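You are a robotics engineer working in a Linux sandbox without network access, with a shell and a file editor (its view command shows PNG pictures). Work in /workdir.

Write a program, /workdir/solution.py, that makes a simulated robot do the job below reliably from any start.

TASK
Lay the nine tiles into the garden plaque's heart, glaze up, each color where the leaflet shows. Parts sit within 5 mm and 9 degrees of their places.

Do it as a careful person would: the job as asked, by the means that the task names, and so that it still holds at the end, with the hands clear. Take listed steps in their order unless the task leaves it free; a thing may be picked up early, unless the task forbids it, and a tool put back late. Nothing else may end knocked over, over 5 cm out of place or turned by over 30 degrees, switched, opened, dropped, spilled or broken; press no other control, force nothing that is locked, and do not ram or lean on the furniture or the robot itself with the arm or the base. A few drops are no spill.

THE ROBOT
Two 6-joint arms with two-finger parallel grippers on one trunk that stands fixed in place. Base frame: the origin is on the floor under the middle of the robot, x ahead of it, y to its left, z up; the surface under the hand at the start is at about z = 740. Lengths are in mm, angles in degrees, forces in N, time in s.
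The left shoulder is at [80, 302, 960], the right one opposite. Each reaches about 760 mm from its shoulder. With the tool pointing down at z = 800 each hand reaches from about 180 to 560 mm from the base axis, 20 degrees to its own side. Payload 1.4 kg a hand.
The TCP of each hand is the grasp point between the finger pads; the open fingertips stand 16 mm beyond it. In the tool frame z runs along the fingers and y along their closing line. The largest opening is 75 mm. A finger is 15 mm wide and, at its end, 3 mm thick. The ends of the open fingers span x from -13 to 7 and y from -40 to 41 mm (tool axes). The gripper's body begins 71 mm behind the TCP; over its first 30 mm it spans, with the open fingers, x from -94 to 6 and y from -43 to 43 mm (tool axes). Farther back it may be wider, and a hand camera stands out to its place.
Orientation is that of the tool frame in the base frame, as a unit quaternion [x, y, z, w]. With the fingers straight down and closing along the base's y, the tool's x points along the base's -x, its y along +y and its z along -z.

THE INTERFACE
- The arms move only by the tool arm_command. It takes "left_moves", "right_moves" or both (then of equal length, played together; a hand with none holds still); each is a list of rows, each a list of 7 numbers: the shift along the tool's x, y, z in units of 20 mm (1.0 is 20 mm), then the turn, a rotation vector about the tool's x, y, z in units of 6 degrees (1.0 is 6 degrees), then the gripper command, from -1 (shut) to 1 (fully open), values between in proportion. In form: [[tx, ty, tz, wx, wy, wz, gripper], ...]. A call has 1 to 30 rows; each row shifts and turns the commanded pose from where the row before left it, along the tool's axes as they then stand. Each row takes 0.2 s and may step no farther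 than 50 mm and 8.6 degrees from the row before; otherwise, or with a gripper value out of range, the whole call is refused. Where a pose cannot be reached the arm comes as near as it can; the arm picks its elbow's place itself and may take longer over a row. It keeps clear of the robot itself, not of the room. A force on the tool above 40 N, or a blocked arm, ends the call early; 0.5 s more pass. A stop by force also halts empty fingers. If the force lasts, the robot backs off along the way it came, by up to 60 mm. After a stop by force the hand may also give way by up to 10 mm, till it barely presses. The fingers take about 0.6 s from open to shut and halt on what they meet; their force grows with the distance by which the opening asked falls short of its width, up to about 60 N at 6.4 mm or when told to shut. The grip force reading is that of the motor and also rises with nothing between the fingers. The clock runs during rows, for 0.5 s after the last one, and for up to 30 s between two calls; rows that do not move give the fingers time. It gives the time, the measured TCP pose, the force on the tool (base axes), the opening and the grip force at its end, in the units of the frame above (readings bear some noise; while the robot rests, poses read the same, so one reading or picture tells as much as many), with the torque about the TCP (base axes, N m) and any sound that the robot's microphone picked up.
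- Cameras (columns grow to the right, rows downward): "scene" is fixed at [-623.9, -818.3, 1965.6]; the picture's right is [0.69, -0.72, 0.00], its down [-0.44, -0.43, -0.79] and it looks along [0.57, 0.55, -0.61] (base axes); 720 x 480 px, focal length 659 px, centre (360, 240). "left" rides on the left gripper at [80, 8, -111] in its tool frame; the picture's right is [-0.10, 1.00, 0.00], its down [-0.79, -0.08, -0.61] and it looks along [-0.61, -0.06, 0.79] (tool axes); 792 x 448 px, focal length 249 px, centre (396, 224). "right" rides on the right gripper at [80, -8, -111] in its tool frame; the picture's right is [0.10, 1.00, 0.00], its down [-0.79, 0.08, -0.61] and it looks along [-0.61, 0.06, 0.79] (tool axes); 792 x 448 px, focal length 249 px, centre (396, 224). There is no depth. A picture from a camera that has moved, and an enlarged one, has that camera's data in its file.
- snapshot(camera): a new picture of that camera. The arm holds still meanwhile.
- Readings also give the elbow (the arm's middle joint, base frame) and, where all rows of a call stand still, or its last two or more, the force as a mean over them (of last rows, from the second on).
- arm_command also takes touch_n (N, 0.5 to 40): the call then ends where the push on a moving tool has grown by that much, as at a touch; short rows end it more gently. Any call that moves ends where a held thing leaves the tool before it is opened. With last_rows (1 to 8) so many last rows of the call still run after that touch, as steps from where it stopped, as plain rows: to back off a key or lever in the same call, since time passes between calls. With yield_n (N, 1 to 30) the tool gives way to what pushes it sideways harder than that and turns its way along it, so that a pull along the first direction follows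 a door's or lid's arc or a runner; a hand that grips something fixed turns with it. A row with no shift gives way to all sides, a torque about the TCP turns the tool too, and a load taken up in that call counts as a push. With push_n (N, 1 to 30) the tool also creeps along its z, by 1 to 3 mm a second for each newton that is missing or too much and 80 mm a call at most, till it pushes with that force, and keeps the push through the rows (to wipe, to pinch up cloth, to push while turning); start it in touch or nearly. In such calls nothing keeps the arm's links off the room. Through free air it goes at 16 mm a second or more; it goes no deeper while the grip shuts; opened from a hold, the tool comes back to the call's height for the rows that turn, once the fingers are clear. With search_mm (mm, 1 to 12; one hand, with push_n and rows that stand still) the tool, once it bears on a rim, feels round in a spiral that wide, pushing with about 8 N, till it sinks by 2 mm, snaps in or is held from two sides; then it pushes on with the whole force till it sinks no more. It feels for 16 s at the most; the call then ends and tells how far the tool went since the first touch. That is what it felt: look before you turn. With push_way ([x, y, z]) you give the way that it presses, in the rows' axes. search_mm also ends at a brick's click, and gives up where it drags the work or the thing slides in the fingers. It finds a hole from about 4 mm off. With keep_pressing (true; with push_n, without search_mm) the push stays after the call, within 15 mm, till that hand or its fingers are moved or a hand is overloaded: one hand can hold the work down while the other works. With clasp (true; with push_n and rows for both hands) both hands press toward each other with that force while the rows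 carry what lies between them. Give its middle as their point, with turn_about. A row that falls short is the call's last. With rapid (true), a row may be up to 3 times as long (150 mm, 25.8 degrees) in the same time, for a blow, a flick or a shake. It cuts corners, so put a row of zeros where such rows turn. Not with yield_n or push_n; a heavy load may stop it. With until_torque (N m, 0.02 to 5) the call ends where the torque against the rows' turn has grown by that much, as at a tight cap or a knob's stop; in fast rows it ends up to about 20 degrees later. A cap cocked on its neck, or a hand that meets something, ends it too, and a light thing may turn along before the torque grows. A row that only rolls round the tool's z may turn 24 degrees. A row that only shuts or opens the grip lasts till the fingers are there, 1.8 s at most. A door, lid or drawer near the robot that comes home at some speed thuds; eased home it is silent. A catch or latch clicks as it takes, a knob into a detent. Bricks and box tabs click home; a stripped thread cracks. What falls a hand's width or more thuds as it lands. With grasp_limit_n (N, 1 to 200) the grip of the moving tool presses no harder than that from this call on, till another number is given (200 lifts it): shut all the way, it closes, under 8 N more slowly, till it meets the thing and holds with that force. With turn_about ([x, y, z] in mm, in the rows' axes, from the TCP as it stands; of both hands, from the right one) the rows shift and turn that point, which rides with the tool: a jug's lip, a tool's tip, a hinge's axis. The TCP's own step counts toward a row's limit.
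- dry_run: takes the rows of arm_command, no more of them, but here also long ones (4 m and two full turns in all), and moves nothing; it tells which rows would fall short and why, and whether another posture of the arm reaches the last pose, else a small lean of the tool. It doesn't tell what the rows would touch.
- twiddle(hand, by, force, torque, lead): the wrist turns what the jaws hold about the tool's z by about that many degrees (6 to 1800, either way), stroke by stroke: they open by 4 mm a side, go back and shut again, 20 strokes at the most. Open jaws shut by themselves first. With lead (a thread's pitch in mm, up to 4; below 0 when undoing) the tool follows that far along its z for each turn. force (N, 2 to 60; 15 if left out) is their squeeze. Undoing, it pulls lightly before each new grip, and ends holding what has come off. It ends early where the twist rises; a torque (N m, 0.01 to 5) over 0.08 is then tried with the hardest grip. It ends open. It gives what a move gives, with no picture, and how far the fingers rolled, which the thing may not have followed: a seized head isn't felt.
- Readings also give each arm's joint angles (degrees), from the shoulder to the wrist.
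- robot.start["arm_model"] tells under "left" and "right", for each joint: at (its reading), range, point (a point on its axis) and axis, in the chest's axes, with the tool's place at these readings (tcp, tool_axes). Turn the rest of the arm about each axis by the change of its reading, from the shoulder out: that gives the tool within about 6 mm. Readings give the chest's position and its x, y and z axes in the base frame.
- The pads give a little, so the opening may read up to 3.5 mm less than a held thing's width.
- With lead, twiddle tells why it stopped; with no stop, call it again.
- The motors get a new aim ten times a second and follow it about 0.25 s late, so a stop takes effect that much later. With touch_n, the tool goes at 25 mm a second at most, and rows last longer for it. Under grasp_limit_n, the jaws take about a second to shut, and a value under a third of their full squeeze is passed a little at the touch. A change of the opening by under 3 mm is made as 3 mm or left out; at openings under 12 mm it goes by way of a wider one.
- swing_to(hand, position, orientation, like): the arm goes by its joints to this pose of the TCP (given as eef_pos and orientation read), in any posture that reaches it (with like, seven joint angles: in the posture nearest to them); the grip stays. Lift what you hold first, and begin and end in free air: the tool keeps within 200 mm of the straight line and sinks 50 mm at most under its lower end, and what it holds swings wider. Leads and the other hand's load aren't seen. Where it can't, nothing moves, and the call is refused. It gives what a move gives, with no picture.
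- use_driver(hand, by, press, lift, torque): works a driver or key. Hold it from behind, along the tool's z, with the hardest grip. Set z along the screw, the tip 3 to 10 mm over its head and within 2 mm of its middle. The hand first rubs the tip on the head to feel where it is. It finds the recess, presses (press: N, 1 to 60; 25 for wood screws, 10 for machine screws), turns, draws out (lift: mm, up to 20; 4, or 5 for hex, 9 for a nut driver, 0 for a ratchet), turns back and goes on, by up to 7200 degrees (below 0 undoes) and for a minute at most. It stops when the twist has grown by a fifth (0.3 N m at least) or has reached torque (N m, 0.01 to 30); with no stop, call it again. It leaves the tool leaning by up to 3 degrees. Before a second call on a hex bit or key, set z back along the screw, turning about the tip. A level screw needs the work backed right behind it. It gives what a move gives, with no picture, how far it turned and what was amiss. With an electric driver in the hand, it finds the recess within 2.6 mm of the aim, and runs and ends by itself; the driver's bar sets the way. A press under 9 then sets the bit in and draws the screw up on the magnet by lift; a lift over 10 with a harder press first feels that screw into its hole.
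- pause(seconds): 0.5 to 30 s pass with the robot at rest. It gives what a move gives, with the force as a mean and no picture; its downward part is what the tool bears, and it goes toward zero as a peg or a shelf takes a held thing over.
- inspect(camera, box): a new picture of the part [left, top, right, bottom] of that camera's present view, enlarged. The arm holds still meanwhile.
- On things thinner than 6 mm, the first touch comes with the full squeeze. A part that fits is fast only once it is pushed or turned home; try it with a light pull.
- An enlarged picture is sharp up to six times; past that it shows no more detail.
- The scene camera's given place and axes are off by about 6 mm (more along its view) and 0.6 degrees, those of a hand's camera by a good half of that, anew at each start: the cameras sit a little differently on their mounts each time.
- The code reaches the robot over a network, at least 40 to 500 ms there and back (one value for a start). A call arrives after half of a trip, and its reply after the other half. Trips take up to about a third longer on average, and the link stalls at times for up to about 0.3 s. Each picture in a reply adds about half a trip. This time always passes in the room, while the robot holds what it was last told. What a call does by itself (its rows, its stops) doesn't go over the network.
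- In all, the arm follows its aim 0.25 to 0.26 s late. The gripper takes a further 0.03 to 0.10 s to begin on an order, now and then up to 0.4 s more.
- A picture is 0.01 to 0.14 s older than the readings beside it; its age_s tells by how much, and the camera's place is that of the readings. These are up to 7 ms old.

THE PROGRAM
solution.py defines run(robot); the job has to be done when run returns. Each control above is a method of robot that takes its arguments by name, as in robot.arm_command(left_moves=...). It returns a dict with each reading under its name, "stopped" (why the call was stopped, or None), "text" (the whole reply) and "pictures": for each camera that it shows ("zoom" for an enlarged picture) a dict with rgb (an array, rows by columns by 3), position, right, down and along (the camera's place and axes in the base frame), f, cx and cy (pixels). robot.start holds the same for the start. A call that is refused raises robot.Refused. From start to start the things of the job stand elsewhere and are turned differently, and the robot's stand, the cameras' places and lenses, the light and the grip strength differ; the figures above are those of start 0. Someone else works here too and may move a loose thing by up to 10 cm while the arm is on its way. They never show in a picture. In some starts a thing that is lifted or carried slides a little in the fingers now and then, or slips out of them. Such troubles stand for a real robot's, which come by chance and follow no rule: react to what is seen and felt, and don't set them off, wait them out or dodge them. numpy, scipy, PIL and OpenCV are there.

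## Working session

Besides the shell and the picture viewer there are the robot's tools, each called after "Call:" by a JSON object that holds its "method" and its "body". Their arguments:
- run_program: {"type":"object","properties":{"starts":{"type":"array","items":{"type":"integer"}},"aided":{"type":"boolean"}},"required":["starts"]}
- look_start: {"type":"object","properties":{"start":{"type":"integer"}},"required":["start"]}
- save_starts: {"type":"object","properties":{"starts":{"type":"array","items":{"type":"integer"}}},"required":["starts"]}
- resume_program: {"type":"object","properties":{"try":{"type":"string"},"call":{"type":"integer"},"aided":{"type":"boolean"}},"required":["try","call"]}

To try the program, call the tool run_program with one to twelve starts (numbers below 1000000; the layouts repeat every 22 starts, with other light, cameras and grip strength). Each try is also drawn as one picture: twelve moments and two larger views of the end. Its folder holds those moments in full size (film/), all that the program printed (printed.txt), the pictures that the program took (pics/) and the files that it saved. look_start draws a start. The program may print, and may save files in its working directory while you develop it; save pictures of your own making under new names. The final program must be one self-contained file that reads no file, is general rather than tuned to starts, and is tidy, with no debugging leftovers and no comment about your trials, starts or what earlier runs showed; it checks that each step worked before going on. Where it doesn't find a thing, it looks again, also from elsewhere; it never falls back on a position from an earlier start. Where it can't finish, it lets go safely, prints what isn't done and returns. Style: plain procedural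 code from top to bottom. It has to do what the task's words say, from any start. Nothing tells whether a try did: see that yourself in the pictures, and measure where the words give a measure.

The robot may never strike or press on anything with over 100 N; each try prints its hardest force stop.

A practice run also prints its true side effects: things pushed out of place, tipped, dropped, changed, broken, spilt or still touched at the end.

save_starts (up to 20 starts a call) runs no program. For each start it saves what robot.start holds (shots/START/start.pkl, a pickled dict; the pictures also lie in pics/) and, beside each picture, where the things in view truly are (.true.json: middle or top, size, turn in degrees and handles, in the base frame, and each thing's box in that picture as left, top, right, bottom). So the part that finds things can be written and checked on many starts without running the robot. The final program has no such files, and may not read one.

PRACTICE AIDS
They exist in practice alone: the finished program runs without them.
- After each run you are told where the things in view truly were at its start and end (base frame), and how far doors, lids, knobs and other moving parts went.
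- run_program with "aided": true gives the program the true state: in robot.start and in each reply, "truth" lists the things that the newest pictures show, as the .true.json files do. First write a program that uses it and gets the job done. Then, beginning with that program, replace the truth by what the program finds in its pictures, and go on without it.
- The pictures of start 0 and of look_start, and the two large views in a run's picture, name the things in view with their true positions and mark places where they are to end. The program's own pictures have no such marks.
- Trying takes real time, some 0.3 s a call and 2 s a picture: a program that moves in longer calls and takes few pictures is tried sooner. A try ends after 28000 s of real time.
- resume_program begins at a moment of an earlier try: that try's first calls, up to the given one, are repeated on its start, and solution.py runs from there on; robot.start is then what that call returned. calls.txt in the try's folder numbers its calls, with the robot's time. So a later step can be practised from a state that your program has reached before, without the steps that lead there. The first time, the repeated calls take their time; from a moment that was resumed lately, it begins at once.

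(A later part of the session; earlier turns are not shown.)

Call:
{"method": "run_program", "body": {"starts": [1,2,3,4,6,7]}}

```text
start 1: the program crashed; ended at 27 s after 16 calls; force stops 0; side effects: none; picture: runs/007_start1/film.png
truly, at the start (base frame, mm): teal mosaic tile middle [458.0, 222.0, 747.0], turned -165.0 degrees; orange mosaic tile middle [585.0, 304.0, 747.0], turned -124.0 degrees; green mosaic tile middle [552.0, 171.0, 747.0], turned -132.0 degrees; yellow mosaic tile middle [634.0, 167.0, 747.0], turned -161.0 degrees; pink mosaic tile middle [369.0, 264.0, 747.0], turned 166.0 degrees; blue mosaic tile middle [287.0, -51.0, 747.0], turned 82.0 degrees; red mosaic tile middle [603.0, -331.0, 747.0], turned -76.0 degrees; purple mosaic tile middle [388.0, -213.0, 747.0], turned -3.0 degrees; white mosaic tile middle [495.0, -229.0, 747.0], turned -11.0 degrees; garden plaque middle [515.0, 0.0, 749.0], turned -90.0 degrees
truly, at the end (base frame, mm): teal mosaic tile middle [458.0, 222.0, 747.0], turned -165.0 degrees; orange mosaic tile middle [585.0, 304.0, 747.0], turned -124.0 degrees; green mosaic tile middle [552.0, 171.0, 747.0], turned -132.0 degrees; yellow mosaic tile middle [634.0, 167.0, 747.0], turned -161.0 degrees; pink mosaic tile middle [369.0, 264.0, 747.0], turned 166.0 degrees; blue mosaic tile middle [287.0, -51.0, 747.0], turned 82.0 degrees; red mosaic tile middle [603.0, -331.0, 747.0], turned -76.0 degrees; purple mosaic tile middle [388.0, -213.0, 747.0], turned -3.0 degrees; white mosaic tile middle [495.0, -229.0, 747.0], turned -11.0 degrees; garden plaque middle [515.0, 0.0, 749.0], turned -90.0 degrees; leaflet middle [805.0, -14.0, 873.0], turned -89.0 degrees
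[31.38 51.42 69.72 36.9  88.65 -3.35]
none [-0.33 -0.97  0.82 -0.04  0.37  0.21] [ 0.26 -4.05  3.87 -0.14 -0.32 -0.64] [-0.19  0.25 -0.33]
none [-0.21 -1.    0.96  0.3   0.4   0.34] [-1.59 -4.32  3.61 -0.25  0.03 -0.72] [0.31 0.11 0.13]
none [ 0.35 -0.53  0.38  0.09  0.27  0.28] [-2.35  2.    2.93 -0.1  -0.1  -0.11] [-0.09  0.36  0.34]
none [-0.35 -0.94 -0.17 -0.45  0.32  0.11] [ 6.1  -0.58  8.88  0.49 -1.33 -0.48] [-0.45  0.09 -0.43]
none [-0.25 -0.56  0.18  0.07  0.34  0.16] [ 1.42 -2.19  3.58 -0.02 -0.39 -0.46] [-0.34  0.34 -0.28]
none [ 0.22 -0.43  0.04 -0.22  0.07  0.11] [ 0.83  2.9   4.14  0.28 -0.58  0.08] [0.27 0.39 0.41]
none [ 0.18 -0.47 -0.33 -0.2   0.46 -0.25] [ 3.2   1.59  5.5   0.04 -1.15  0.17] [-0.08 -0.48 -0.35]
== none [-0.06 -0.7   0.27 -0.06  0.32  0.14] [0.27 0.24 0.45 0.23 0.12 0.18] [ 1.12 -0.66  4.65  0.04 -0.55 -0.31] [2.66 2.73 1.88 0.24 0.48 0.33]
1.0 [-0.02 -0.03  0.38 -0.08  0.07  0.07] [-1.44 -1.41 -1.96 -0.32  0.28 -0.08] [-0.21 -0.22 -0.41]
1.0 [-0.    0.26 -0.26  0.58  0.16  0.19] [-1.11 -1.19 -1.64 -0.41  0.49 -0.29] [ 0.13 -0.   -0.26]
1.0 [ 0.03  0.32 -0.29  0.42  0.23  0.22] [-0.85 -0.94 -1.85 -0.42  0.41 -0.3 ] [-0.08 -0.23 -0.18]
1.0 [-0.11  0.05  0.29  0.2  -0.08  0.16] [-1.65 -1.35 -1.5  -0.17  0.35 -0.2 ] [0.19 0.51 0.53]
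1.0 [ 0.08  0.25  0.23  0.08  0.03 -0.02] [-2.24 -0.73 -3.1  -0.41  0.53  0.07] [ 0.04 -0.05  0.3 ]
1.0 [0.01 0.33 0.15 0.13 0.22 0.08] [-1.04 -1.85 -3.02 -0.4   0.3  -0.27] [ 0.64 -0.29  0.69]
1.0 [ 0.1   0.08  0.11 -0.05  0.2   0.19] [-0.39  0.33 -0.71 -0.2   0.02 -0.07] [0.35 0.3  0.48]
== 1.0 [0.01 0.18 0.08 0.18 0.12 0.13] [0.06 0.13 0.24 0.22 0.11 0.08] [-1.24 -1.02 -1.97 -0.33  0.34 -0.16] [0.55 0.64 0.79 0.1  0.16 0.13]
Traceback (most recent call last):
  File "solution.py", line 194, in run
    send(h,[q+B*a for a in pr])
    ~~~~^^^^^^^^^^^^^^^^^^^^^^^
  File "solution.py", line 163, in send
    S.r=S.robot.arm_command(**{h+'_moves':rows[i:i+30]},**kw)
        ~~~~~~~~~~~~~~~~~~~^^^^^^^^^^^^^^^^^^^^^^^^^^^^^^^^^^
Refused: row 2 steps farther than a row can; nothing moved

start 2: the program crashed; ended at 28 s after 16 calls; force stops 0; side effects: none; picture: runs/007_start2/film.png
truly, at the start (base frame, mm): teal mosaic tile middle [530.0, 76.0, 747.0], turned -105.0 degrees; orange mosaic tile middle [329.0, 172.0, 747.0], turned 168.0 degrees; green mosaic tile middle [646.0, 65.0, 747.0], turned -9.0 degrees; yellow mosaic tile middle [581.0, 252.0, 747.0], turned -36.0 degrees; pink mosaic tile middle [492.0, 181.0, 747.0], turned 70.0 degrees; blue mosaic tile middle [280.0, -222.0, 747.0], turned 119.0 degrees; red mosaic tile middle [405.0, -327.0, 747.0], turned 36.0 degrees; purple mosaic tile middle [248.0, -359.0, 747.0], turned 67.0 degrees; white mosaic tile middle [545.0, -294.0, 747.0], turned 23.0 degrees; garden plaque middle [515.0, -100.0, 749.0], turned -90.0 degrees
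truly, at the end (base frame, mm): teal mosaic tile middle [530.0, 76.0, 747.0], turned -105.0 degrees; orange mosaic tile middle [329.0, 172.0, 747.0], turned 168.0 degrees; green mosaic tile middle [646.0, 65.0, 747.0], turned -9.0 degrees; yellow mosaic tile middle [581.0, 252.0, 747.0], turned -36.0 degrees; pink mosaic tile middle [492.0, 181.0, 747.0], turned 70.0 degrees; blue mosaic tile middle [280.0, -222.0, 747.0], turned 119.0 degrees; red mosaic tile middle [405.0, -327.0, 747.0], turned 36.0 degrees; purple mosaic tile middle [248.0, -359.0, 747.0], turned 67.0 degrees; white mosaic tile middle [545.0, -294.0, 747.0], turned 23.0 degrees; garden plaque middle [515.0, -100.0, 749.0], turned -90.0 degrees; leaflet middle [813.0, -119.0, 873.0], turned -91.0 degrees
2 69.72 36.9  88.65 -3.35]
none [-0.33 -1.07  0.82 -0.14  0.17  0.31] [ 0.36 -3.15  4.87  0.11 -0.36 -0.61] [-0.32  0.24 -0.28]
none [-0.31 -1.    0.56 -0.1   0.2   0.34] [ 1.11 -2.42  5.31  0.13 -0.34 -0.78] [-0.44  0.26 -0.58]
none [ 0.45 -0.43  0.58 -0.21  0.17  0.38] [-3.75  2.8   0.43 -0.01 -0.09  0.05] [-0.75  0.12 -0.54]
none [-0.35 -1.04  0.63 -0.75  0.22  0.11] [ 3.8  -1.68  6.38  0.49 -0.95 -0.47] [-0.15  0.23  0.01]
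none [-0.25 -0.56  0.78  0.07  0.14  0.16] [-0.98 -3.79  1.58 -0.09  0.2  -0.43] [ 0.36 -0.04  0.78]
none [ 0.12 -0.43  0.44 -0.32 -0.13  0.11] [-0.87  1.7   2.14  0.28 -0.2   0.09] [-0.08  0.38  0.35]
none [ 0.08 -0.47  0.07 -0.4   0.36 -0.35] [ 2.5   0.49  4.    0.06 -0.89  0.28] [ 0.01 -0.29  0.01]
== none [-0.08 -0.71  0.56 -0.26  0.16  0.15] [0.28 0.28 0.23 0.24 0.14 0.23] [ 0.31 -0.86  3.53  0.14 -0.38 -0.27] [2.3  2.35 2.02 0.18 0.39 0.37]
1.0 [-0.32 -0.03  0.78 -0.38 -0.13  0.07] [-1.04 -3.41 -3.16 -0.07  0.38 -0.28] [-0.09  0.08  0.14]
1.0 [ 0.3  -0.04  0.34  0.38  0.16  0.29] [-4.41  0.71 -1.34 -0.23  0.52 -0.  ] [-0.26  0.46  0.29]
1.0 [-0.07 -0.28  0.21  0.42 -0.07 -0.18] [-1.75 -1.34  0.85 -0.14  0.36  0.22] [-0.17  0.23 -0.15]
1.0 [-0.01 -0.05  0.29 -0.   -0.08 -0.14] [-0.85 -0.95 -0.7  -0.15  0.08  0.18] [ 0.38 -0.24  0.3 ]
1.0 [-0.12  0.55 -0.17 -0.22 -0.07  0.08] [ 0.56 -0.83 -3.6  -0.1   0.15 -0.26] [-0.18 -0.34  0.14]
1.0 [-0.09  0.33  0.05  0.03 -0.08 -0.02] [-1.34 -1.15 -3.32 -0.26  0.46 -0.  ] [-0.55 -0.02 -0.2 ]
1.0 [-0.   -0.52  0.71 -0.05 -0.1  -0.11] [-2.19 -1.37  1.19 -0.04  0.19  0.08] [-0.14 -0.3   0.19]
== 1.0 [-0.04 -0.01  0.31  0.03 -0.05 -0.  ] [0.17 0.33 0.31 0.27 0.09 0.15] [-1.57 -1.19 -1.44 -0.14  0.31 -0.01] [1.41 1.12 1.85 0.08 0.16 0.18]
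Traceback (most recent call last):
  File "solution.py", line 194, in run
    send(h,[q+B*a for a in pr])
    ~~~~^^^^^^^^^^^^^^^^^^^^^^^
  File "solution.py", line 163, in send
    S.r=S.robot.arm_command(**{h+'_moves':rows[i:i+30]},**kw)
        ~~~~~~~~~~~~~~~~~~~^^^^^^^^^^^^^^^^^^^^^^^^^^^^^^^^^^
Refused: row 2 steps farther than a row can; nothing moved

start 3: the program crashed; ended at 32 s after 16 calls; force stops 0; side effects: none; picture: runs/007_start3/film.png
truly, at the start (base frame, mm): teal mosaic tile middle [562.0, 161.0, 747.0], turned 89.0 degrees; orange mosaic tile middle [560.0, 329.0, 747.0], turned 66.0 degrees; green mosaic tile middle [321.0, 184.0, 747.0], turned -86.0 degrees; yellow mosaic tile middle [752.0, 206.0, 747.0], turned -123.0 degrees; pink mosaic tile middle [455.0, 347.0, 747.0], turned -41.0 degrees; blue mosaic tile middle [337.0, -144.0, 747.0], turned 107.0 degrees; red mosaic tile middle [545.0, -374.0, 747.0], turned 2.0 degrees; purple mosaic tile middle [512.0, -268.0, 747.0], turned 89.0 degrees; white mosaic tile middle [760.0, -371.0, 747.0], turned 59.0 degrees; green candle jar middle [515.0, -665.0, 771.0], turned -90.0 degrees; purple candle jar middle [565.0, -580.0, 771.0], turned -90.0 degrees
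truly, at the end (base frame, mm): teal mosaic tile middle [562.0, 161.0, 747.0], turned 89.0 degrees; orange mosaic tile middle [560.0, 329.0, 747.0], turned 66.0 degrees; green mosaic tile middle [321.0, 184.0, 747.0], turned -86.0 degrees; yellow mosaic tile middle [752.0, 206.0, 747.0], turned -123.0 degrees; pink mosaic tile middle [455.0, 347.0, 747.0], turned -41.0 degrees; blue mosaic tile middle [337.0, -144.0, 747.0], turned 107.0 degrees; red mosaic tile middle [545.0, -374.0, 747.0], turned 2.0 degrees; purple mosaic tile middle [512.0, -268.0, 747.0], turned 89.0 degrees; white mosaic tile middle [760.0, -371.0, 747.0], turned 59.0 degrees; garden plaque middle [565.0, -50.0, 749.0], turned -90.0 degrees; leaflet middle [821.0, -104.0, 873.0], turned -92.0 degrees
1.38 51.42 69.72 36.9  88.65 -3.35]
none [-0.13 -0.57 -0.28  0.66  0.27 -0.39] [ 1.06 -1.35  5.57 -0.22 -0.27  0.31] [-0.35  0.47 -0.15]
none [-0.11 -0.8   0.06  0.5   0.3  -0.16] [ 1.11 -1.82  6.61 -0.21 -0.47 -0.15] [0.38 0.04 0.45]
none [ 0.45 -0.43  0.28  0.29  0.37 -0.12] [-2.85  2.1   2.03 -0.34 -0.08  0.45] [ 0.02  0.46 -0.02]
none [-0.25 -0.84 -0.27 -0.05  0.32 -0.19] [ 4.7  -0.28  8.58  0.36 -1.14 -0.15] [-0.33  0.52 -0.02]
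none [-0.15 -0.46 -0.02  0.47  0.24 -0.04] [ 0.32 -1.69  3.88 -0.27 -0.12 -0.24] [-0.19  0.38  0.23]
none [ 0.32 -0.33 -0.26 -0.02  0.07  0.01] [ 0.43  3.6   4.04  0.2  -0.48  0.31] [-0.17  0.1  -0.18]
none [ 0.18 -0.37 -0.13 -0.4   0.36 -0.05] [ 2.6   2.49  4.3   0.22 -0.98  0.22] [-0.01  0.32  0.16]
== none [ 0.04 -0.54 -0.09  0.21  0.27 -0.13] [0.25 0.19 0.19 0.35 0.1  0.12] [ 1.05  0.44  5.   -0.04 -0.51  0.11] [2.13 2.08 1.97 0.27 0.38 0.26]
1.0 [-0.02 -0.13  0.18  0.32 -0.03 -0.03] [-1.54 -1.01 -0.16 -0.12  0.34  0.07] [ 0.05  0.15 -0.15]
1.0 [-0.2   0.06  0.64 -0.22 -0.04 -0.11] [-1.71 -2.69 -3.24 -0.18  0.42 -0.12] [-0.3   0.31  0.25]
1.0 [ 0.03  0.42  0.31 -0.18  0.13 -0.08] [-1.45 -1.14 -4.55 -0.37  0.41  0.07] [0.28 0.07 0.49]
1.0 [-0.01 -0.05  0.59  0.2   0.12 -0.14] [-3.25 -2.15 -2.4  -0.54  0.57  0.14] [-0.18  0.36  0.27]
1.0 [-0.02  0.35  0.13  0.08  0.03  0.18] [-1.44 -1.03 -3.3  -0.23  0.47 -0.13] [0.21 0.14 0.47]
1.0 [-0.09  0.43 -0.15  0.43  0.02  0.08] [-1.04 -1.95 -3.02 -0.27  0.58 -0.1 ] [ 0.35 -0.2   0.29]
1.0 [ 0.1   0.48 -0.79  0.25  0.1  -0.01] [ 1.41  1.13  0.09 -0.02 -0.16 -0.07] [-0.04 -0.4   0.48]
== 1.0 [-0.03  0.22  0.13  0.13  0.05 -0.02] [0.09 0.24 0.45 0.23 0.07 0.1 ] [-1.29 -1.26 -2.37 -0.25  0.37 -0.02] [1.28 1.14 1.59 0.16 0.23 0.1 ]
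Traceback (most recent call last):
  File "solution.py", line 194, in run
    send(h,[q+B*a for a in pr])
    ~~~~^^^^^^^^^^^^^^^^^^^^^^^
  File "solution.py", line 163, in send
    S.r=S.robot.arm_command(**{h+'_moves':rows[i:i+30]},**kw)
        ~~~~~~~~~~~~~~~~~~~^^^^^^^^^^^^^^^^^^^^^^^^^^^^^^^^^^
Refused: row 2 steps farther than a row can; nothing moved

start 4: the program crashed; ended at 30 s after 16 calls; force stops 0; side effects: none; picture: runs/007_start4/film.png
truly, at the start (base frame, mm): teal mosaic tile middle [528.0, 143.0, 747.0], turned -155.0 degrees; orange mosaic tile middle [333.0, 183.0, 747.0], turned 155.0 degrees; green mosaic tile middle [472.0, 277.0, 747.0], turned 100.0 degrees; yellow mosaic tile middle [604.0, 334.0, 747.0], turned 66.0 degrees; pink mosaic tile middle [470.0, 360.0, 747.0], turned -175.0 degrees; blue mosaic tile middle [525.0, -245.0, 747.0], turned 168.0 degrees; red mosaic tile middle [436.0, -410.0, 747.0], turned 76.0 degrees; purple mosaic tile middle [548.0, -399.0, 747.0], turned -141.0 degrees; white mosaic tile middle [639.0, -318.0, 747.0], turned 97.0 degrees; garden plaque middle [565.0, -50.0, 749.0], turned -90.0 degrees; purple candle jar middle [565.0, -580.0, 771.0], turned -90.0 degrees; green candle jar middle [515.0, -665.0, 771.0], turned -90.0 degrees
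truly, at the end (base frame, mm): teal mosaic tile middle [528.0, 143.0, 747.0], turned -155.0 degrees; orange mosaic tile middle [333.0, 183.0, 747.0], turned 155.0 degrees; green mosaic tile middle [472.0, 277.0, 747.0], turned 100.0 degrees; pink mosaic tile middle [470.0, 360.0, 747.0], turned -175.0 degrees; blue mosaic tile middle [525.0, -245.0, 747.0], turned 168.0 degrees; red mosaic tile middle [436.0, -410.0, 747.0], turned 76.0 degrees; purple mosaic tile middle [548.0, -399.0, 747.0], turned -141.0 degrees; white mosaic tile middle [639.0, -318.0, 747.0], turned 97.0 degrees; garden plaque middle [565.0, -50.0, 749.0], turned -90.0 degrees; leaflet middle [845.0, -86.0, 873.0], turned -84.0 degrees
[31.38 51.42 69.72 36.9  88.65 -3.35]
none [-0.03 -0.77  0.22  0.36  0.37 -0.39] [ 0.26 -2.05  4.97 -0.38 -0.44  0.16] [-0.   -0.25 -0.2 ]
none [-0.31 -0.8   0.46  0.5   0.3  -0.26] [-0.29 -4.32  4.11 -0.46 -0.06 -0.17] [-0.16  0.28 -0.01]
none [ 0.35 -0.33 -0.02  0.29  0.27 -0.12] [-1.15  2.1   2.83 -0.16 -0.28  0.49] [0.22 0.29 0.11]
none [-0.25 -0.74 -0.17 -0.45  0.12 -0.29] [ 5.5   0.02  7.78  0.4  -1.24 -0.15] [-0.02 -0.06  0.2 ]
none [-0.25 -0.46  0.08  0.27  0.04 -0.14] [ 0.62 -2.59  2.88 -0.02 -0.16 -0.21] [-0.35 -0.33 -0.45]
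none [ 0.22 -0.23  0.54 -0.42 -0.13 -0.19] [-1.07  1.6   0.24  0.22 -0.24  0.45] [0.61 0.03 0.6 ]
none [ 0.28 -0.27  0.17 -0.5   0.36 -0.35] [ 0.9   2.09  2.2  -0.02 -0.7   0.43] [-0.1   0.12  0.35]
== none [ 0.   -0.51  0.18  0.01  0.19 -0.25] [0.26 0.23 0.23 0.41 0.17 0.1 ] [ 0.68 -0.45  3.57 -0.06 -0.45  0.14] [2.1  2.38 2.2  0.28 0.38 0.29]
1.0 [ 0.08  0.07  0.38  0.02  0.07 -0.03] [-2.34 -0.81 -2.76 -0.37  0.38  0.04] [-0.09  0.04 -0.27]
1.0 [ 0.1  -0.04 -0.06  0.38  0.06  0.19] [-1.21 -0.49  0.06 -0.12  0.32 -0.23] [ 0.21 -0.6  -0.31]
1.0 [ 0.13  0.02  0.11 -0.08  0.03 -0.08] [-1.15  0.36 -0.85 -0.17  0.09  0.22] [-0.33 -0.36 -0.17]
1.0 [ 0.09  0.35  0.09 -0.3   0.02  0.16] [-0.35  0.35 -3.    0.04  0.04 -0.16] [ 0.22 -0.32  0.19]
1.0 [ 0.08  0.15 -0.17  0.38  0.13  0.08] [-0.94 -0.53 -0.1  -0.29  0.21 -0.06] [ 0.17 -0.33  0.69]
1.0 [ 0.01  0.23  0.05  0.33  0.02 -0.02] [-2.14 -1.15 -2.92 -0.4   0.54 -0.02] [-0.19 -0.01 -0.41]
1.0 [-0.   -0.02  0.11  0.05  0.   -0.11] [-0.99 -0.57 -0.81 -0.17  0.15  0.17] [-0.42 -0.07 -0.41]
== 1.0 [0.07 0.11 0.07 0.11 0.05 0.03] [0.04 0.13 0.16 0.24 0.04 0.11] [-1.3  -0.41 -1.48 -0.21  0.25 -0.01] [0.65 0.52 1.26 0.14 0.16 0.15]
Traceback (most recent call last):
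  File "solution.py", line 194, in run
    send(h,[q+B*a for a in pr])
    ~~~~^^^^^^^^^^^^^^^^^^^^^^^
  File "solution.py", line 163, in send
    S.r=S.robot.arm_command(**{h+'_moves':rows[i:i+30]},**kw)
        ~~~~~~~~~~~~~~~~~~~^^^^^^^^^^^^^^^^^^^^^^^^^^^^^^^^^^
Refused: row 2 steps farther than a row can; nothing moved

start 6: the program crashed; ended at 27 s after 16 calls; force stops 0; side effects: none; picture: runs/007_start6/film.png
truly, at the start (base frame, mm): teal mosaic tile middle [337.0, 279.0, 747.0], turned -78.0 degrees; orange mosaic tile middle [640.0, 537.0, 747.0], turned 39.0 degrees; green mosaic tile middle [569.0, 353.0, 747.0], turned 96.0 degrees; yellow mosaic tile middle [700.0, 442.0, 747.0], turned -159.0 degrees; pink mosaic tile middle [446.0, 554.0, 747.0], turned 50.0 degrees; blue mosaic tile middle [554.0, -79.0, 747.0], turned -173.0 degrees; red mosaic tile middle [305.0, -201.0, 747.0], turned 88.0 degrees; purple mosaic tile middle [441.0, -223.0, 747.0], turned -133.0 degrees; white mosaic tile middle [590.0, -162.0, 747.0], turned 148.0 degrees; garden plaque middle [515.0, 100.0, 749.0], turned -90.0 degrees
truly, at the end (base frame, mm): teal mosaic tile middle [337.0, 279.0, 747.0], turned -78.0 degrees; orange mosaic tile middle [640.0, 537.0, 747.0], turned 39.0 degrees; green mosaic tile middle [569.0, 353.0, 747.0], turned 96.0 degrees; yellow mosaic tile middle [700.0, 442.0, 747.0], turned -159.0 degrees; pink mosaic tile middle [446.0, 554.0, 747.0], turned 50.0 degrees; blue mosaic tile middle [469.0, -85.0, 747.0], turned -174.0 degrees; red mosaic tile middle [305.0, -201.0, 747.0], turned 88.0 degrees; purple mosaic tile middle [441.0, -223.0, 747.0], turned -133.0 degrees; white mosaic tile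 middle [590.0, -162.0, 747.0], turned 148.0 degrees; garden plaque middle [515.0, 100.0, 749.0], turned -90.0 degrees; leaflet middle [795.0, 114.0, 873.0], turned -90.0 degrees; purple candle jar middle [515.0, -430.0, 771.0], turned -90.0 degrees
1.42 69.72 36.9  88.65 -3.35]
none [ 0.27 -0.87 -0.18  0.96  0.37  0.51] [-1.34  0.35  7.57 -0.13 -0.11 -0.36] [ 0.27 -0.66  0.02]
none [-0.01 -1.2   0.36  0.7   0.5   0.44] [-1.19 -1.72  7.61 -0.22 -0.22 -0.49] [-0.25  0.25 -0.31]
none [ 0.55 -0.73  0.58  0.09  0.47  0.38] [-3.35  2.1   3.13 -0.23 -0.14 -0.02] [ 0.09 -0.36 -0.17]
none [-0.15 -0.94  0.33 -0.05  0.32  0.21] [ 1.8  -1.68  5.88  0.13 -0.57 -0.52] [-0.01 -0.32 -0.54]
none [-0.25 -0.56  0.58  0.07  0.24  0.26] [-0.68 -3.19  1.58 -0.28  0.14 -0.58] [-0.39  0.17 -0.23]
none [ 0.22 -0.43  0.34 -0.32 -0.03  0.21] [-0.77  1.9   1.74  0.17 -0.23  0.07] [-0.09 -0.29 -0.55]
none [ 0.18 -0.47  0.07 -0.3   0.36 -0.25] [ 1.8   1.09  3.6  -0.08 -0.82  0.26] [ 0.18 -0.3  -0.31]
== none [ 0.12 -0.74  0.3   0.16  0.32  0.25] [0.25 0.26 0.25 0.45 0.17 0.23] [-0.53 -0.16  4.45 -0.09 -0.28 -0.23] [1.69 1.9  2.38 0.17 0.29 0.31]
1.0 [ 0.08 -0.43  0.38  0.12  0.07  0.17] [-1.34 -0.81  1.94 -0.11 -0.01 -0.07] [ 0.21 -0.57  0.21]
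1.0 [ 0.1  -0.54  0.84 -0.12  0.06  0.19] [-2.81 -1.09  0.46 -0.11  0.21 -0.13] [-0.07 -0.36 -0.13]
1.0 [-0.17  0.12  0.01  0.22  0.03 -0.28] [-0.55 -1.74 -1.25 -0.19  0.22  0.08] [-0.38  0.46  0.03]
1.0 [ 0.09  0.35  0.09  0.2  -0.08 -0.04] [-2.05 -0.75 -3.4  -0.27  0.53  0.06] [ 0.37 -0.45  0.2 ]
1.0 [ 0.08 -0.15  1.23 -0.42  0.13  0.28] [-4.04 -2.23 -4.5  -0.32  0.46 -0.29] [ 0.26 -0.21  0.03]
1.0 [-0.09  0.53 -1.25  0.83 -0.08 -0.12] [ 2.36  0.65  1.48  0.13 -0.03  0.04] [0.3  0.11 0.46]
1.0 [ 0.1  -0.42  0.91  0.15  0.   -0.01] [-4.79 -1.67 -1.71 -0.35  0.7   0.17] [-0.48 -0.01 -0.7 ]
== 1.0 [ 0.03 -0.08  0.31  0.14  0.02  0.03] [0.1  0.39 0.76 0.35 0.07 0.18] [-1.89 -1.09 -1.   -0.17  0.3  -0.02] [2.21 0.87 2.25 0.15 0.26 0.14]
Traceback (most recent call last):
  File "solution.py", line 194, in run
    send(h,[q+B*a for a in pr])
    ~~~~^^^^^^^^^^^^^^^^^^^^^^^
  File "solution.py", line 163, in send
    S.r=S.robot.arm_command(**{h+'_moves':rows[i:i+30]},**kw)
        ~~~~~~~~~~~~~~~~~~~^^^^^^^^^^^^^^^^^^^^^^^^^^^^^^^^^^
Refused: row 2 steps farther than a row can; nothing moved

start 7: the program crashed; ended at 28 s after 16 calls; force stops 0; side effects: none; picture: runs/007_start7/film.png
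truly, at the start (base frame, mm): teal mosaic tile middle [394.0, 288.0, 747.0], turned -148.0 degrees; orange mosaic tile middle [381.0, 147.0, 747.0], turned 12.0 degrees; green mosaic tile middle [592.0, 64.0, 747.0], turned -78.0 degrees; yellow mosaic tile middle [491.0, 261.0, 747.0], turned -134.0 degrees; pink mosaic tile middle [520.0, 168.0, 747.0], turned 37.0 degrees; blue mosaic tile middle [500.0, -293.0, 747.0], turned 161.0 degrees; red mosaic tile middle [472.0, -449.0, 747.0], turned 137.0 degrees; purple mosaic tile middle [642.0, -284.0, 747.0], turned 48.0 degrees; white mosaic tile middle [400.0, -329.0, 747.0], turned -177.0 degrees; garden plaque middle [515.0, -100.0, 749.0], turned -90.0 degrees
truly, at the end (base frame, mm): teal mosaic tile middle [394.0, 288.0, 747.0], turned -148.0 degrees; orange mosaic tile middle [381.0, 147.0, 747.0], turned 12.0 degrees; green mosaic tile middle [592.0, 64.0, 747.0], turned -78.0 degrees; yellow mosaic tile middle [491.0, 261.0, 747.0], turned -134.0 degrees; pink mosaic tile middle [520.0, 168.0, 747.0], turned 37.0 degrees; blue mosaic tile middle [500.0, -293.0, 747.0], turned 161.0 degrees; red mosaic tile middle [472.0, -449.0, 747.0], turned 137.0 degrees; purple mosaic tile middle [642.0, -284.0, 747.0], turned 48.0 degrees; white mosaic tile middle [400.0, -329.0, 747.0], turned -177.0 degrees; garden plaque middle [515.0, -100.0, 749.0], turned -90.0 degrees; leaflet middle [814.0, -100.0, 873.0], turned -90.0 degrees
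8 51.42 69.72 36.9  88.65 -3.35]
none [-0.03 -0.97  1.02 -0.24  0.27  0.31] [-1.34 -2.05  3.47 -0.09 -0.19 -0.51] [ 0.03 -0.22  0.11]
none [-0.21 -1.2   1.16 -0.2   0.3   0.34] [-0.79 -3.72  4.21 -0.04 -0.28 -0.69] [-0.01 -0.32 -0.43]
none [ 0.35 -0.63  0.38  0.19  0.27  0.18] [-1.75  1.3   3.73 -0.08 -0.23  0.03] [ 0.61 -0.19  0.36]
none [-0.25 -1.14  0.83 -0.75  0.32  0.01] [ 3.2  -2.28  6.68  0.38 -1.13 -0.25] [ 0.24 -0.39  0.47]
none [-0.25 -0.86  0.98 -0.03  0.24  0.06] [-1.58 -4.19  1.88 -0.33  0.12 -0.37] [-0.52 -0.18 -0.58]
none [ 0.22 -0.73  0.84 -0.52  0.07  0.01] [-1.47  1.6   2.44  0.18 -0.35  0.17] [-0.06  0.37 -0.08]
none [ 0.18 -0.67  0.37 -0.1   0.46 -0.15] [ 0.3  -0.11  4.   -0.24 -0.63  0.15] [ 0.25 -0.3   0.05]
== none [ 0.   -0.88  0.8  -0.24  0.27  0.11] [0.23 0.21 0.29 0.29 0.11 0.16] [-0.49 -1.35  3.77 -0.03 -0.38 -0.21] [1.64 2.15 1.42 0.22 0.37 0.31]
1.0 [-0.12  0.17 -0.22  0.22 -0.13 -0.03] [ 0.56 -0.31 -0.16 -0.03  0.13 -0.05] [0.28 0.4  0.36]
1.0 [-0.1  -0.14  0.24  0.48 -0.04 -0.11] [-2.21 -2.39 -0.24 -0.34  0.49 -0.02] [-0.19 -0.07  0.1 ]
1.0 [ 0.03  0.32 -0.09  0.62  0.03  0.02] [-2.65 -0.94 -2.95 -0.44  0.64  0.05] [ 0.01  0.4  -0.14]
1.0 [-0.11  0.75  0.09  0.3   0.12 -0.14] [-3.15 -2.85 -7.1  -0.74  0.88 -0.01] [-0.72  0.31  0.01]
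1.0 [-0.32 -0.05  0.13  0.28 -0.07 -0.12] [-0.04 -3.33 -0.3  -0.16  0.25 -0.14] [-0.02 -0.07  0.17]
1.0 [-0.19 -0.47  1.35 -0.47 -0.08 -0.12] [-2.44 -4.15 -2.32 -0.17  0.26 -0.13] [ 0.4  -0.61  0.02]
1.0 [-0.1  -0.02  0.61 -0.05  0.   -0.01] [-2.09 -2.07 -2.71 -0.31  0.36 -0.09] [0.08 0.37 0.09]
== 1.0 [-0.13  0.08  0.3   0.2  -0.02 -0.07] [0.1  0.36 0.49 0.34 0.08 0.06] [-1.72 -2.29 -2.25 -0.31  0.43 -0.05] [1.3  1.23 2.28 0.21 0.24 0.06]
Traceback (most recent call last):
  File "solution.py", line 194, in run
    send(h,[q+B*a for a in pr])
    ~~~~^^^^^^^^^^^^^^^^^^^^^^^
  File "solution.py", line 163, in send
    S.r=S.robot.arm_command(**{h+'_moves':rows[i:i+30]},**kw)
        ~~~~~~~~~~~~~~~~~~~^^^^^^^^^^^^^^^^^^^^^^^^^^^^^^^^^^
Refused: row 2 steps farther than a row can; nothing moved
```

```bash
cd /workdir; for d in runs/007*; do echo $d; grep '^==' $d/printed.txt; done; grep -v '^==' runs/007_start1/printed.txt | cut -c1-260
```

```text
runs/007_start1
== none [-0.06 -0.7   0.27 -0.06  0.32  0.14] [0.27 0.24 0.45 0.23 0.12 0.18] [ 1.12 -0.66  4.65  0.04 -0.55 -0.31] [2.66 2.73 1.88 0.24 0.48 0.33]
== 1.0 [0.01 0.18 0.08 0.18 0.12 0.13] [0.06 0.13 0.24 0.22 0.11 0.08] [-1.24 -1.02 -1.97 -0.33  0.34 -0.16] [0.55 0.64 0.79 0.1  0.16 0.13]
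runs/007_start2
== none [-0.08 -0.71  0.56 -0.26  0.16  0.15] [0.28 0.28 0.23 0.24 0.14 0.23] [ 0.31 -0.86  3.53  0.14 -0.38 -0.27] [2.3  2.35 2.02 0.18 0.39 0.37]
== 1.0 [-0.04 -0.01  0.31  0.03 -0.05 -0.  ] [0.17 0.33 0.31 0.27 0.09 0.15] [-1.57 -1.19 -1.44 -0.14  0.31 -0.01] [1.41 1.12 1.85 0.08 0.16 0.18]
runs/007_start3
== none [ 0.04 -0.54 -0.09  0.21  0.27 -0.13] [0.25 0.19 0.19 0.35 0.1  0.12] [ 1.05  0.44  5.   -0.04 -0.51  0.11] [2.13 2.08 1.97 0.27 0.38 0.26]
== 1.0 [-0.03  0.22  0.13  0.13  0.05 -0.02] [0.09 0.24 0.45 0.23 0.07 0.1 ] [-1.29 -1.26 -2.37 -0.25  0.37 -0.02] [1.28 1.14 1.59 0.16 0.23 0.1 ]
runs/007_start4
== none [ 0.   -0.51  0.18  0.01  0.19 -0.25] [0.26 0.23 0.23 0.41 0.17 0.1 ] [ 0.68 -0.45  3.57 -0.06 -0.45  0.14] [2.1  2.38 2.2  0.28 0.38 0.29]
== 1.0 [0.07 0.11 0.07 0.11 0.05 0.03] [0.04 0.13 0.16 0.24 0.04 0.11] [-1.3  -0.41 -1.48 -0.21  0.25 -0.01] [0.65 0.52 1.26 0.14 0.16 0.15]
runs/007_start6
== none [ 0.12 -0.74  0.3   0.16  0.32  0.25] [0.25 0.26 0.25 0.45 0.17 0.23] [-0.53 -0.16  4.45 -0.09 -0.28 -0.23] [1.69 1.9  2.38 0.17 0.29 0.31]
== 1.0 [ 0.03 -0.08  0.31  0.14  0.02  0.03] [0.1  0.39 0.76 0.35 0.07 0.18] [-1.89 -1.09 -1.   -0.17  0.3  -0.02] [2.21 0.87 2.25 0.15 0.26 0.14]
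runs/007_start7
== none [ 0.   -0.88  0.8  -0.24  0.27  0.11] [0.23 0.21 0.29 0.29 0.11 0.16] [-0.49 -1.35  3.77 -0.03 -0.38 -0.21] [1.64 2.15 1.42 0.22 0.37 0.31]
== 1.0 [-0.13  0.08  0.3   0.2  -0.02 -0.07] [0.1  0.36 0.49 0.34 0.08 0.06] [-1.72 -2.29 -2.25 -0.31  0.43 -0.05] [1.3  1.23 2.28 0.21 0.24 0.06]
[31.38 51.42 69.72 36.9  88.65 -3.35]
none [-0.33 -0.97  0.82 -0.04  0.37  0.21] [ 0.26 -4.05  3.87 -0.14 -0.32 -0.64] [-0.19  0.25 -0.33]
none [-0.21 -1.    0.96  0.3   0.4   0.34] [-1.59 -4.32  3.61 -0.25  0.03 -0.72] [0.31 0.11 0.13]
none [ 0.35 -0.53  0.38  0.09  0.27  0.28] [-2.35  2.    2.93 -0.1  -0.1  -0.11] [-0.09  0.36  0.34]
none [-0.35 -0.94 -0.17 -0.45  0.32  0.11] [ 6.1  -0.58  8.88  0.49 -1.33 -0.48] [-0.45  0.09 -0.43]
none [-0.25 -0.56  0.18  0.07  0.34  0.16] [ 1.42 -2.19  3.58 -0.02 -0.39 -0.46] [-0.34  0.34 -0.28]
none [ 0.22 -0.43  0.04 -0.22  0.07  0.11] [ 0.83  2.9   4.14  0.28 -0.58  0.08] [0.27 0.39 0.41]
none [ 0.18 -0.47 -0.33 -0.2   0.46 -0.25] [ 3.2   1.59  5.5   0.04 -1.15  0.17] [-0.08 -0.48 -0.35]
1.0 [-0.02 -0.03  0.38 -0.08  0.07  0.07] [-1.44 -1.41 -1.96 -0.32  0.28 -0.08] [-0.21 -0.22 -0.41]
1.0 [-0.    0.26 -0.26  0.58  0.16  0.19] [-1.11 -1.19 -1.64 -0.41  0.49 -0.29] [ 0.13 -0.   -0.26]
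1.0 [ 0.03  0.32 -0.29  0.42  0.23  0.22] [-0.85 -0.94 -1.85 -0.42  0.41 -0.3 ] [-0.08 -0.23 -0.18]
1.0 [-0.11  0.05  0.29  0.2  -0.08  0.16] [-1.65 -1.35 -1.5  -0.17  0.35 -0.2 ] [0.19 0.51 0.53]
1.0 [ 0.08  0.25  0.23  0.08  0.03 -0.02] [-2.24 -0.73 -3.1  -0.41  0.53  0.07] [ 0.04 -0.05  0.3 ]
1.0 [0.01 0.33 0.15 0.13 0.22 0.08] [-1.04 -1.85 -3.02 -0.4   0.3  -0.27] [ 0.64 -0.29  0.69]
1.0 [ 0.1   0.08  0.11 -0.05  0.2   0.19] [-0.39  0.33 -0.71 -0.2   0.02 -0.07] [0.35 0.3  0.48]
Traceback (most recent call last):
  File "solution.py", line 194, in run
    send(h,[q+B*a for a in pr])
    ~~~~^^^^^^^^^^^^^^^^^^^^^^^
  File "solution.py", line 163, in send
    S.r=S.robot.arm_command(**{h+'_moves':rows[i:i+30]},**kw)
        ~~~~~~~~~~~~~~~~~~~^^^^^^^^^^^^^^^^^^^^^^^^^^^^^^^^^^
Refused: row 2 steps farther than a row can; nothing moved
```

```bash
cd /workdir && ls . dev runs tmp | head -120 && cat dev/core.py
```

```text
.:
dev
pics
runs
shots
solution.py
start0
tmp

dev:
cal0.py
cal1.py
cal2.py
cal3.py
col0.py
core.py
kin0.py
kin1.py
lib0.py
mot0.py
t1.py
vis.py

runs:
002_start1
004_start5
005_start5
006_start1
006_start14
006_start8
007_start1
007_start2
007_start3
007_start4
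007_start6
007_start7

tmp:
c0.png
c1.png
c2.png
c3.png
c4.png
c5.png
cal2.pkl
cols.png
f1.png
f2.png
m0.png
m1.png
m2.png
m3.png
p14_10.png
p14_12.png
p14_24.png
p1_10.png
p1_12.png
p1_24.png
p8_10.png
p8_12.png
p8_24.png
import cv2
import numpy as np
from scipy.spatial import ConvexHull
from scipy.spatial.transform import Rotation
from types import SimpleNamespace as Record

TABLE = 740.0
UNIT = 54.0
GROUT = 1.0
THICK = 15.0
BEVEL = 0.3
RADIUS, RIM, FLOOR = 120.0, 18.0, 12.0
TIP = 94.5
PLAY = 0.35
SIDE = {"left": 1, "right": -1}
UPPER, FORE, CRANK = 264.0, np.hypot(245, 60), np.arctan2(60, 245)
UP = np.array([0.0, 0.0, 1.0])

def pose(position=(0, 0, 0), turn=(0, 0, 0)):
    out = np.eye(4)
    out[:3, :3] = cv2.Rodrigues(np.radians(np.asarray(turn, float)))[0]
    out[:3, 3] = position
    return out

def apply(frame, points):
    return points @ frame[:3, :3].T + frame[:3, 3]

def inverse(frame):
    return np.linalg.inv(frame)

def nudged(frame, step):
    out = frame.copy()
    out[:3, :3] = pose(turn=step[3:])[:3, :3] @ frame[:3, :3]
    out[:3, 3] += step[:3]
    return out

def between(a, b):
    turn = Rotation.from_matrix(b[:3, :3] @ a[:3, :3].T).as_rotvec(degrees=True)
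    return np.r_[b[:3, 3] - a[:3, 3], turn]

def forward(hand, q):
    s = SIDE[hand]
    chain = [((60, 300 * s, 960), (0, 0, -s * q[0])), ((20, 0, 0), (0, q[1] - 90, 0)), ((UPPER, 0, 0), (0, q[2], 0)),
             ((245, 0, 60), (0, q[3], 0)), ((74, 0, 0), (0, 0, s * (q[4] - 90))), ((166.3, 0, 0), (-s * q[5], 0, 0)),
             ((0, 0, -44), (0, 90, 0))]
    frame = np.eye(4)
    for position, turn in chain:
        frame = frame @ pose(position, turn)
    return frame

def joints_for(hand, tool):
    s = SIDE[hand]
    x, z = tool[:3, 0], tool[:3, 2]
    wrist = tool[:3, 3] - 166.3 * z - 44 * x - (60, 300 * s, 960)
    heading = np.arctan2(wrist[1], wrist[0])
    out, across = np.array([np.cos(heading), np.sin(heading), 0]), np.array([-np.sin(heading), np.cos(heading), 0])
    pitch = np.arctan2(-z[2], z @ out)
    link = np.cos(pitch) * out - np.sin(pitch) * UP
    under = -np.sin(pitch) * out - np.cos(pitch) * UP
    roll = np.arctan2(-under @ tool[:3, 1], under @ x)
    wrist = wrist - 74 * link
    reach, height = wrist @ out - 20, wrist[2]
    bend = (reach ** 2 + height ** 2 - UPPER ** 2 - FORE ** 2) / (2 * UPPER * FORE)
    if abs(bend) > 1:
        return None
    bend = np.arccos(bend)
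    shoulder = np.pi / 2 - np.arctan2(height, reach) - np.arctan2(FORE * np.sin(bend), UPPER + FORE * np.cos(bend))
    elbow = bend + CRANK
    return np.degrees([-s * heading, shoulder, elbow, pitch + np.pi / 2 - shoulder - elbow,
                       np.pi / 2 + s * np.arcsin(z @ across), -s * roll])

def arc(centre, radius, start, end, step=5.0):
    angles = np.radians(np.linspace(start, end, int(round((end - start) / step)) + 1))
    return np.asarray(centre) + radius * np.c_[np.cos(angles), np.sin(angles)]

def normals_of(outline):
    along = np.roll(outline, -1, 0) - outline
    return np.c_[along[:, 1], -along[:, 0]] / np.linalg.norm(along, axis=1)[:, None]

def inset(outline, by):
    normal = normals_of(outline)
    before = np.roll(normal, 1, 0)
    return outline - by * (normal + before) / (1 + (normal * before).sum(1))[:, None]

def wall_edges(outline, low, high, spacing, facing=1, bevel=0.0):
    """Rows of point, tangent, two face normals, and how many faces must be seen."""
    rows = []
    normal = normals_of(outline)
    inner = inset(outline, bevel)
    for a, b, n, before, corner in zip(inner, np.roll(inner, -1, 0), normal, np.roll(normal, 1, 0), outline):
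        length = np.linalg.norm(b - a)
        count = max(1, int(round(length / spacing)))
        n3, before3 = facing * np.r_[n, 0], facing * np.r_[before, 0]
        for t in (np.arange(count) + 0.5) / count:
            p, tangent = a + t * (b - a), np.r_[(b - a) / length, 0]
            rows.append(np.r_[p, high - bevel, tangent, n3, UP, 1])
            rows.append(np.r_[p, low + bevel, tangent, n3, -facing * UP, 1 if facing > 0 else 2])
        if n @ before < 0.9 and facing > 0:
            for z in np.arange(low + 2, high - 1, spacing):
                rows.append(np.r_[corner, z, UP, n3, before3, 1])
    return np.array(rows)

def hull_planes(points):
    return np.unique(ConvexHull(points).equations.round(5), axis=0)

def prism(outline, low, high):
    return np.vstack([np.c_[outline, np.full(len(outline), z)] for z in (low, high)])

def sector(centre, start, end):
    return np.vstack([[centre], arc(centre, 1, start, end, 7.5)])

PATTERN = {
    "green": [(1, 0), (2, 0), (2, 1)], "blue": [(0, 0), (1, 0), (2, 1), (1, 1)], "teal": [(0, 0), (1, 1), (1, 2), (0, 2)],
    "pink": sector((1, 2), 0, 90), "red": sector((1, 2), 90, 180), "white": [(1, 1), (2, 1), (2, 2), (1, 2)],
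    "purple": sector((2, 1), -90, -45), "yellow": sector((2, 1), -45, 0), "orange": sector((2, 1), 0, 90)}

def make_tile(name):
    outline = inset(UNIT * np.array(PATTERN[name], float), GROUT)
    m = cv2.moments(outline.astype(np.float32))
    middle = np.array([m["m10"], m["m01"]]) / m["m00"]
    outline = outline - middle
    h = THICK / 2
    return Record(name=name, outline=outline, place=pose((*(middle - TIP / 2 ** 0.5), FLOOR + h)), pose=None,
                  edges=wall_edges(outline, -h, h, 2.5, bevel=BEVEL), planes=hull_planes(prism(outline, -h, h)))

def make_plaque():
    lobe = arc((2, 1), 1, -90, 90)
    heart = inset(UNIT * np.vstack([[(0, 0)], lobe, lobe[-2::-1, ::-1]]), -PLAY) - TIP / 2 ** 0.5
    disc = arc((0, 0), RADIUS, 0, 357, 3)
    edges = np.vstack([wall_edges(heart, FLOOR, RIM, 4, facing=-1), wall_edges(disc, 0, RIM, 6)])
    return Record(name="plaque", outline=heart, edges=edges, pose=None, planes=hull_planes(prism(disc[::4], 0, FLOOR - 1)))

def mount(hand):
    s = SIDE[hand]
    out = pose((80, 8 * s, -111))
    along = np.array([-80, -8 * s, 104.0]); along /= np.linalg.norm(along)
    right = np.array([-0.1 * s, 1, 0]); right /= np.linalg.norm(right)
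    out[:3, :3] = np.c_[right, np.cross(along, right), along]
    return out

def camera_of(p):
    out = np.eye(4)
    out[:3] = np.c_[p["right"], p["down"], p["along"], p["position"]]
    out[:3, :3] = Rotation.from_matrix(out[:3, :3]).as_matrix()
    return out
```

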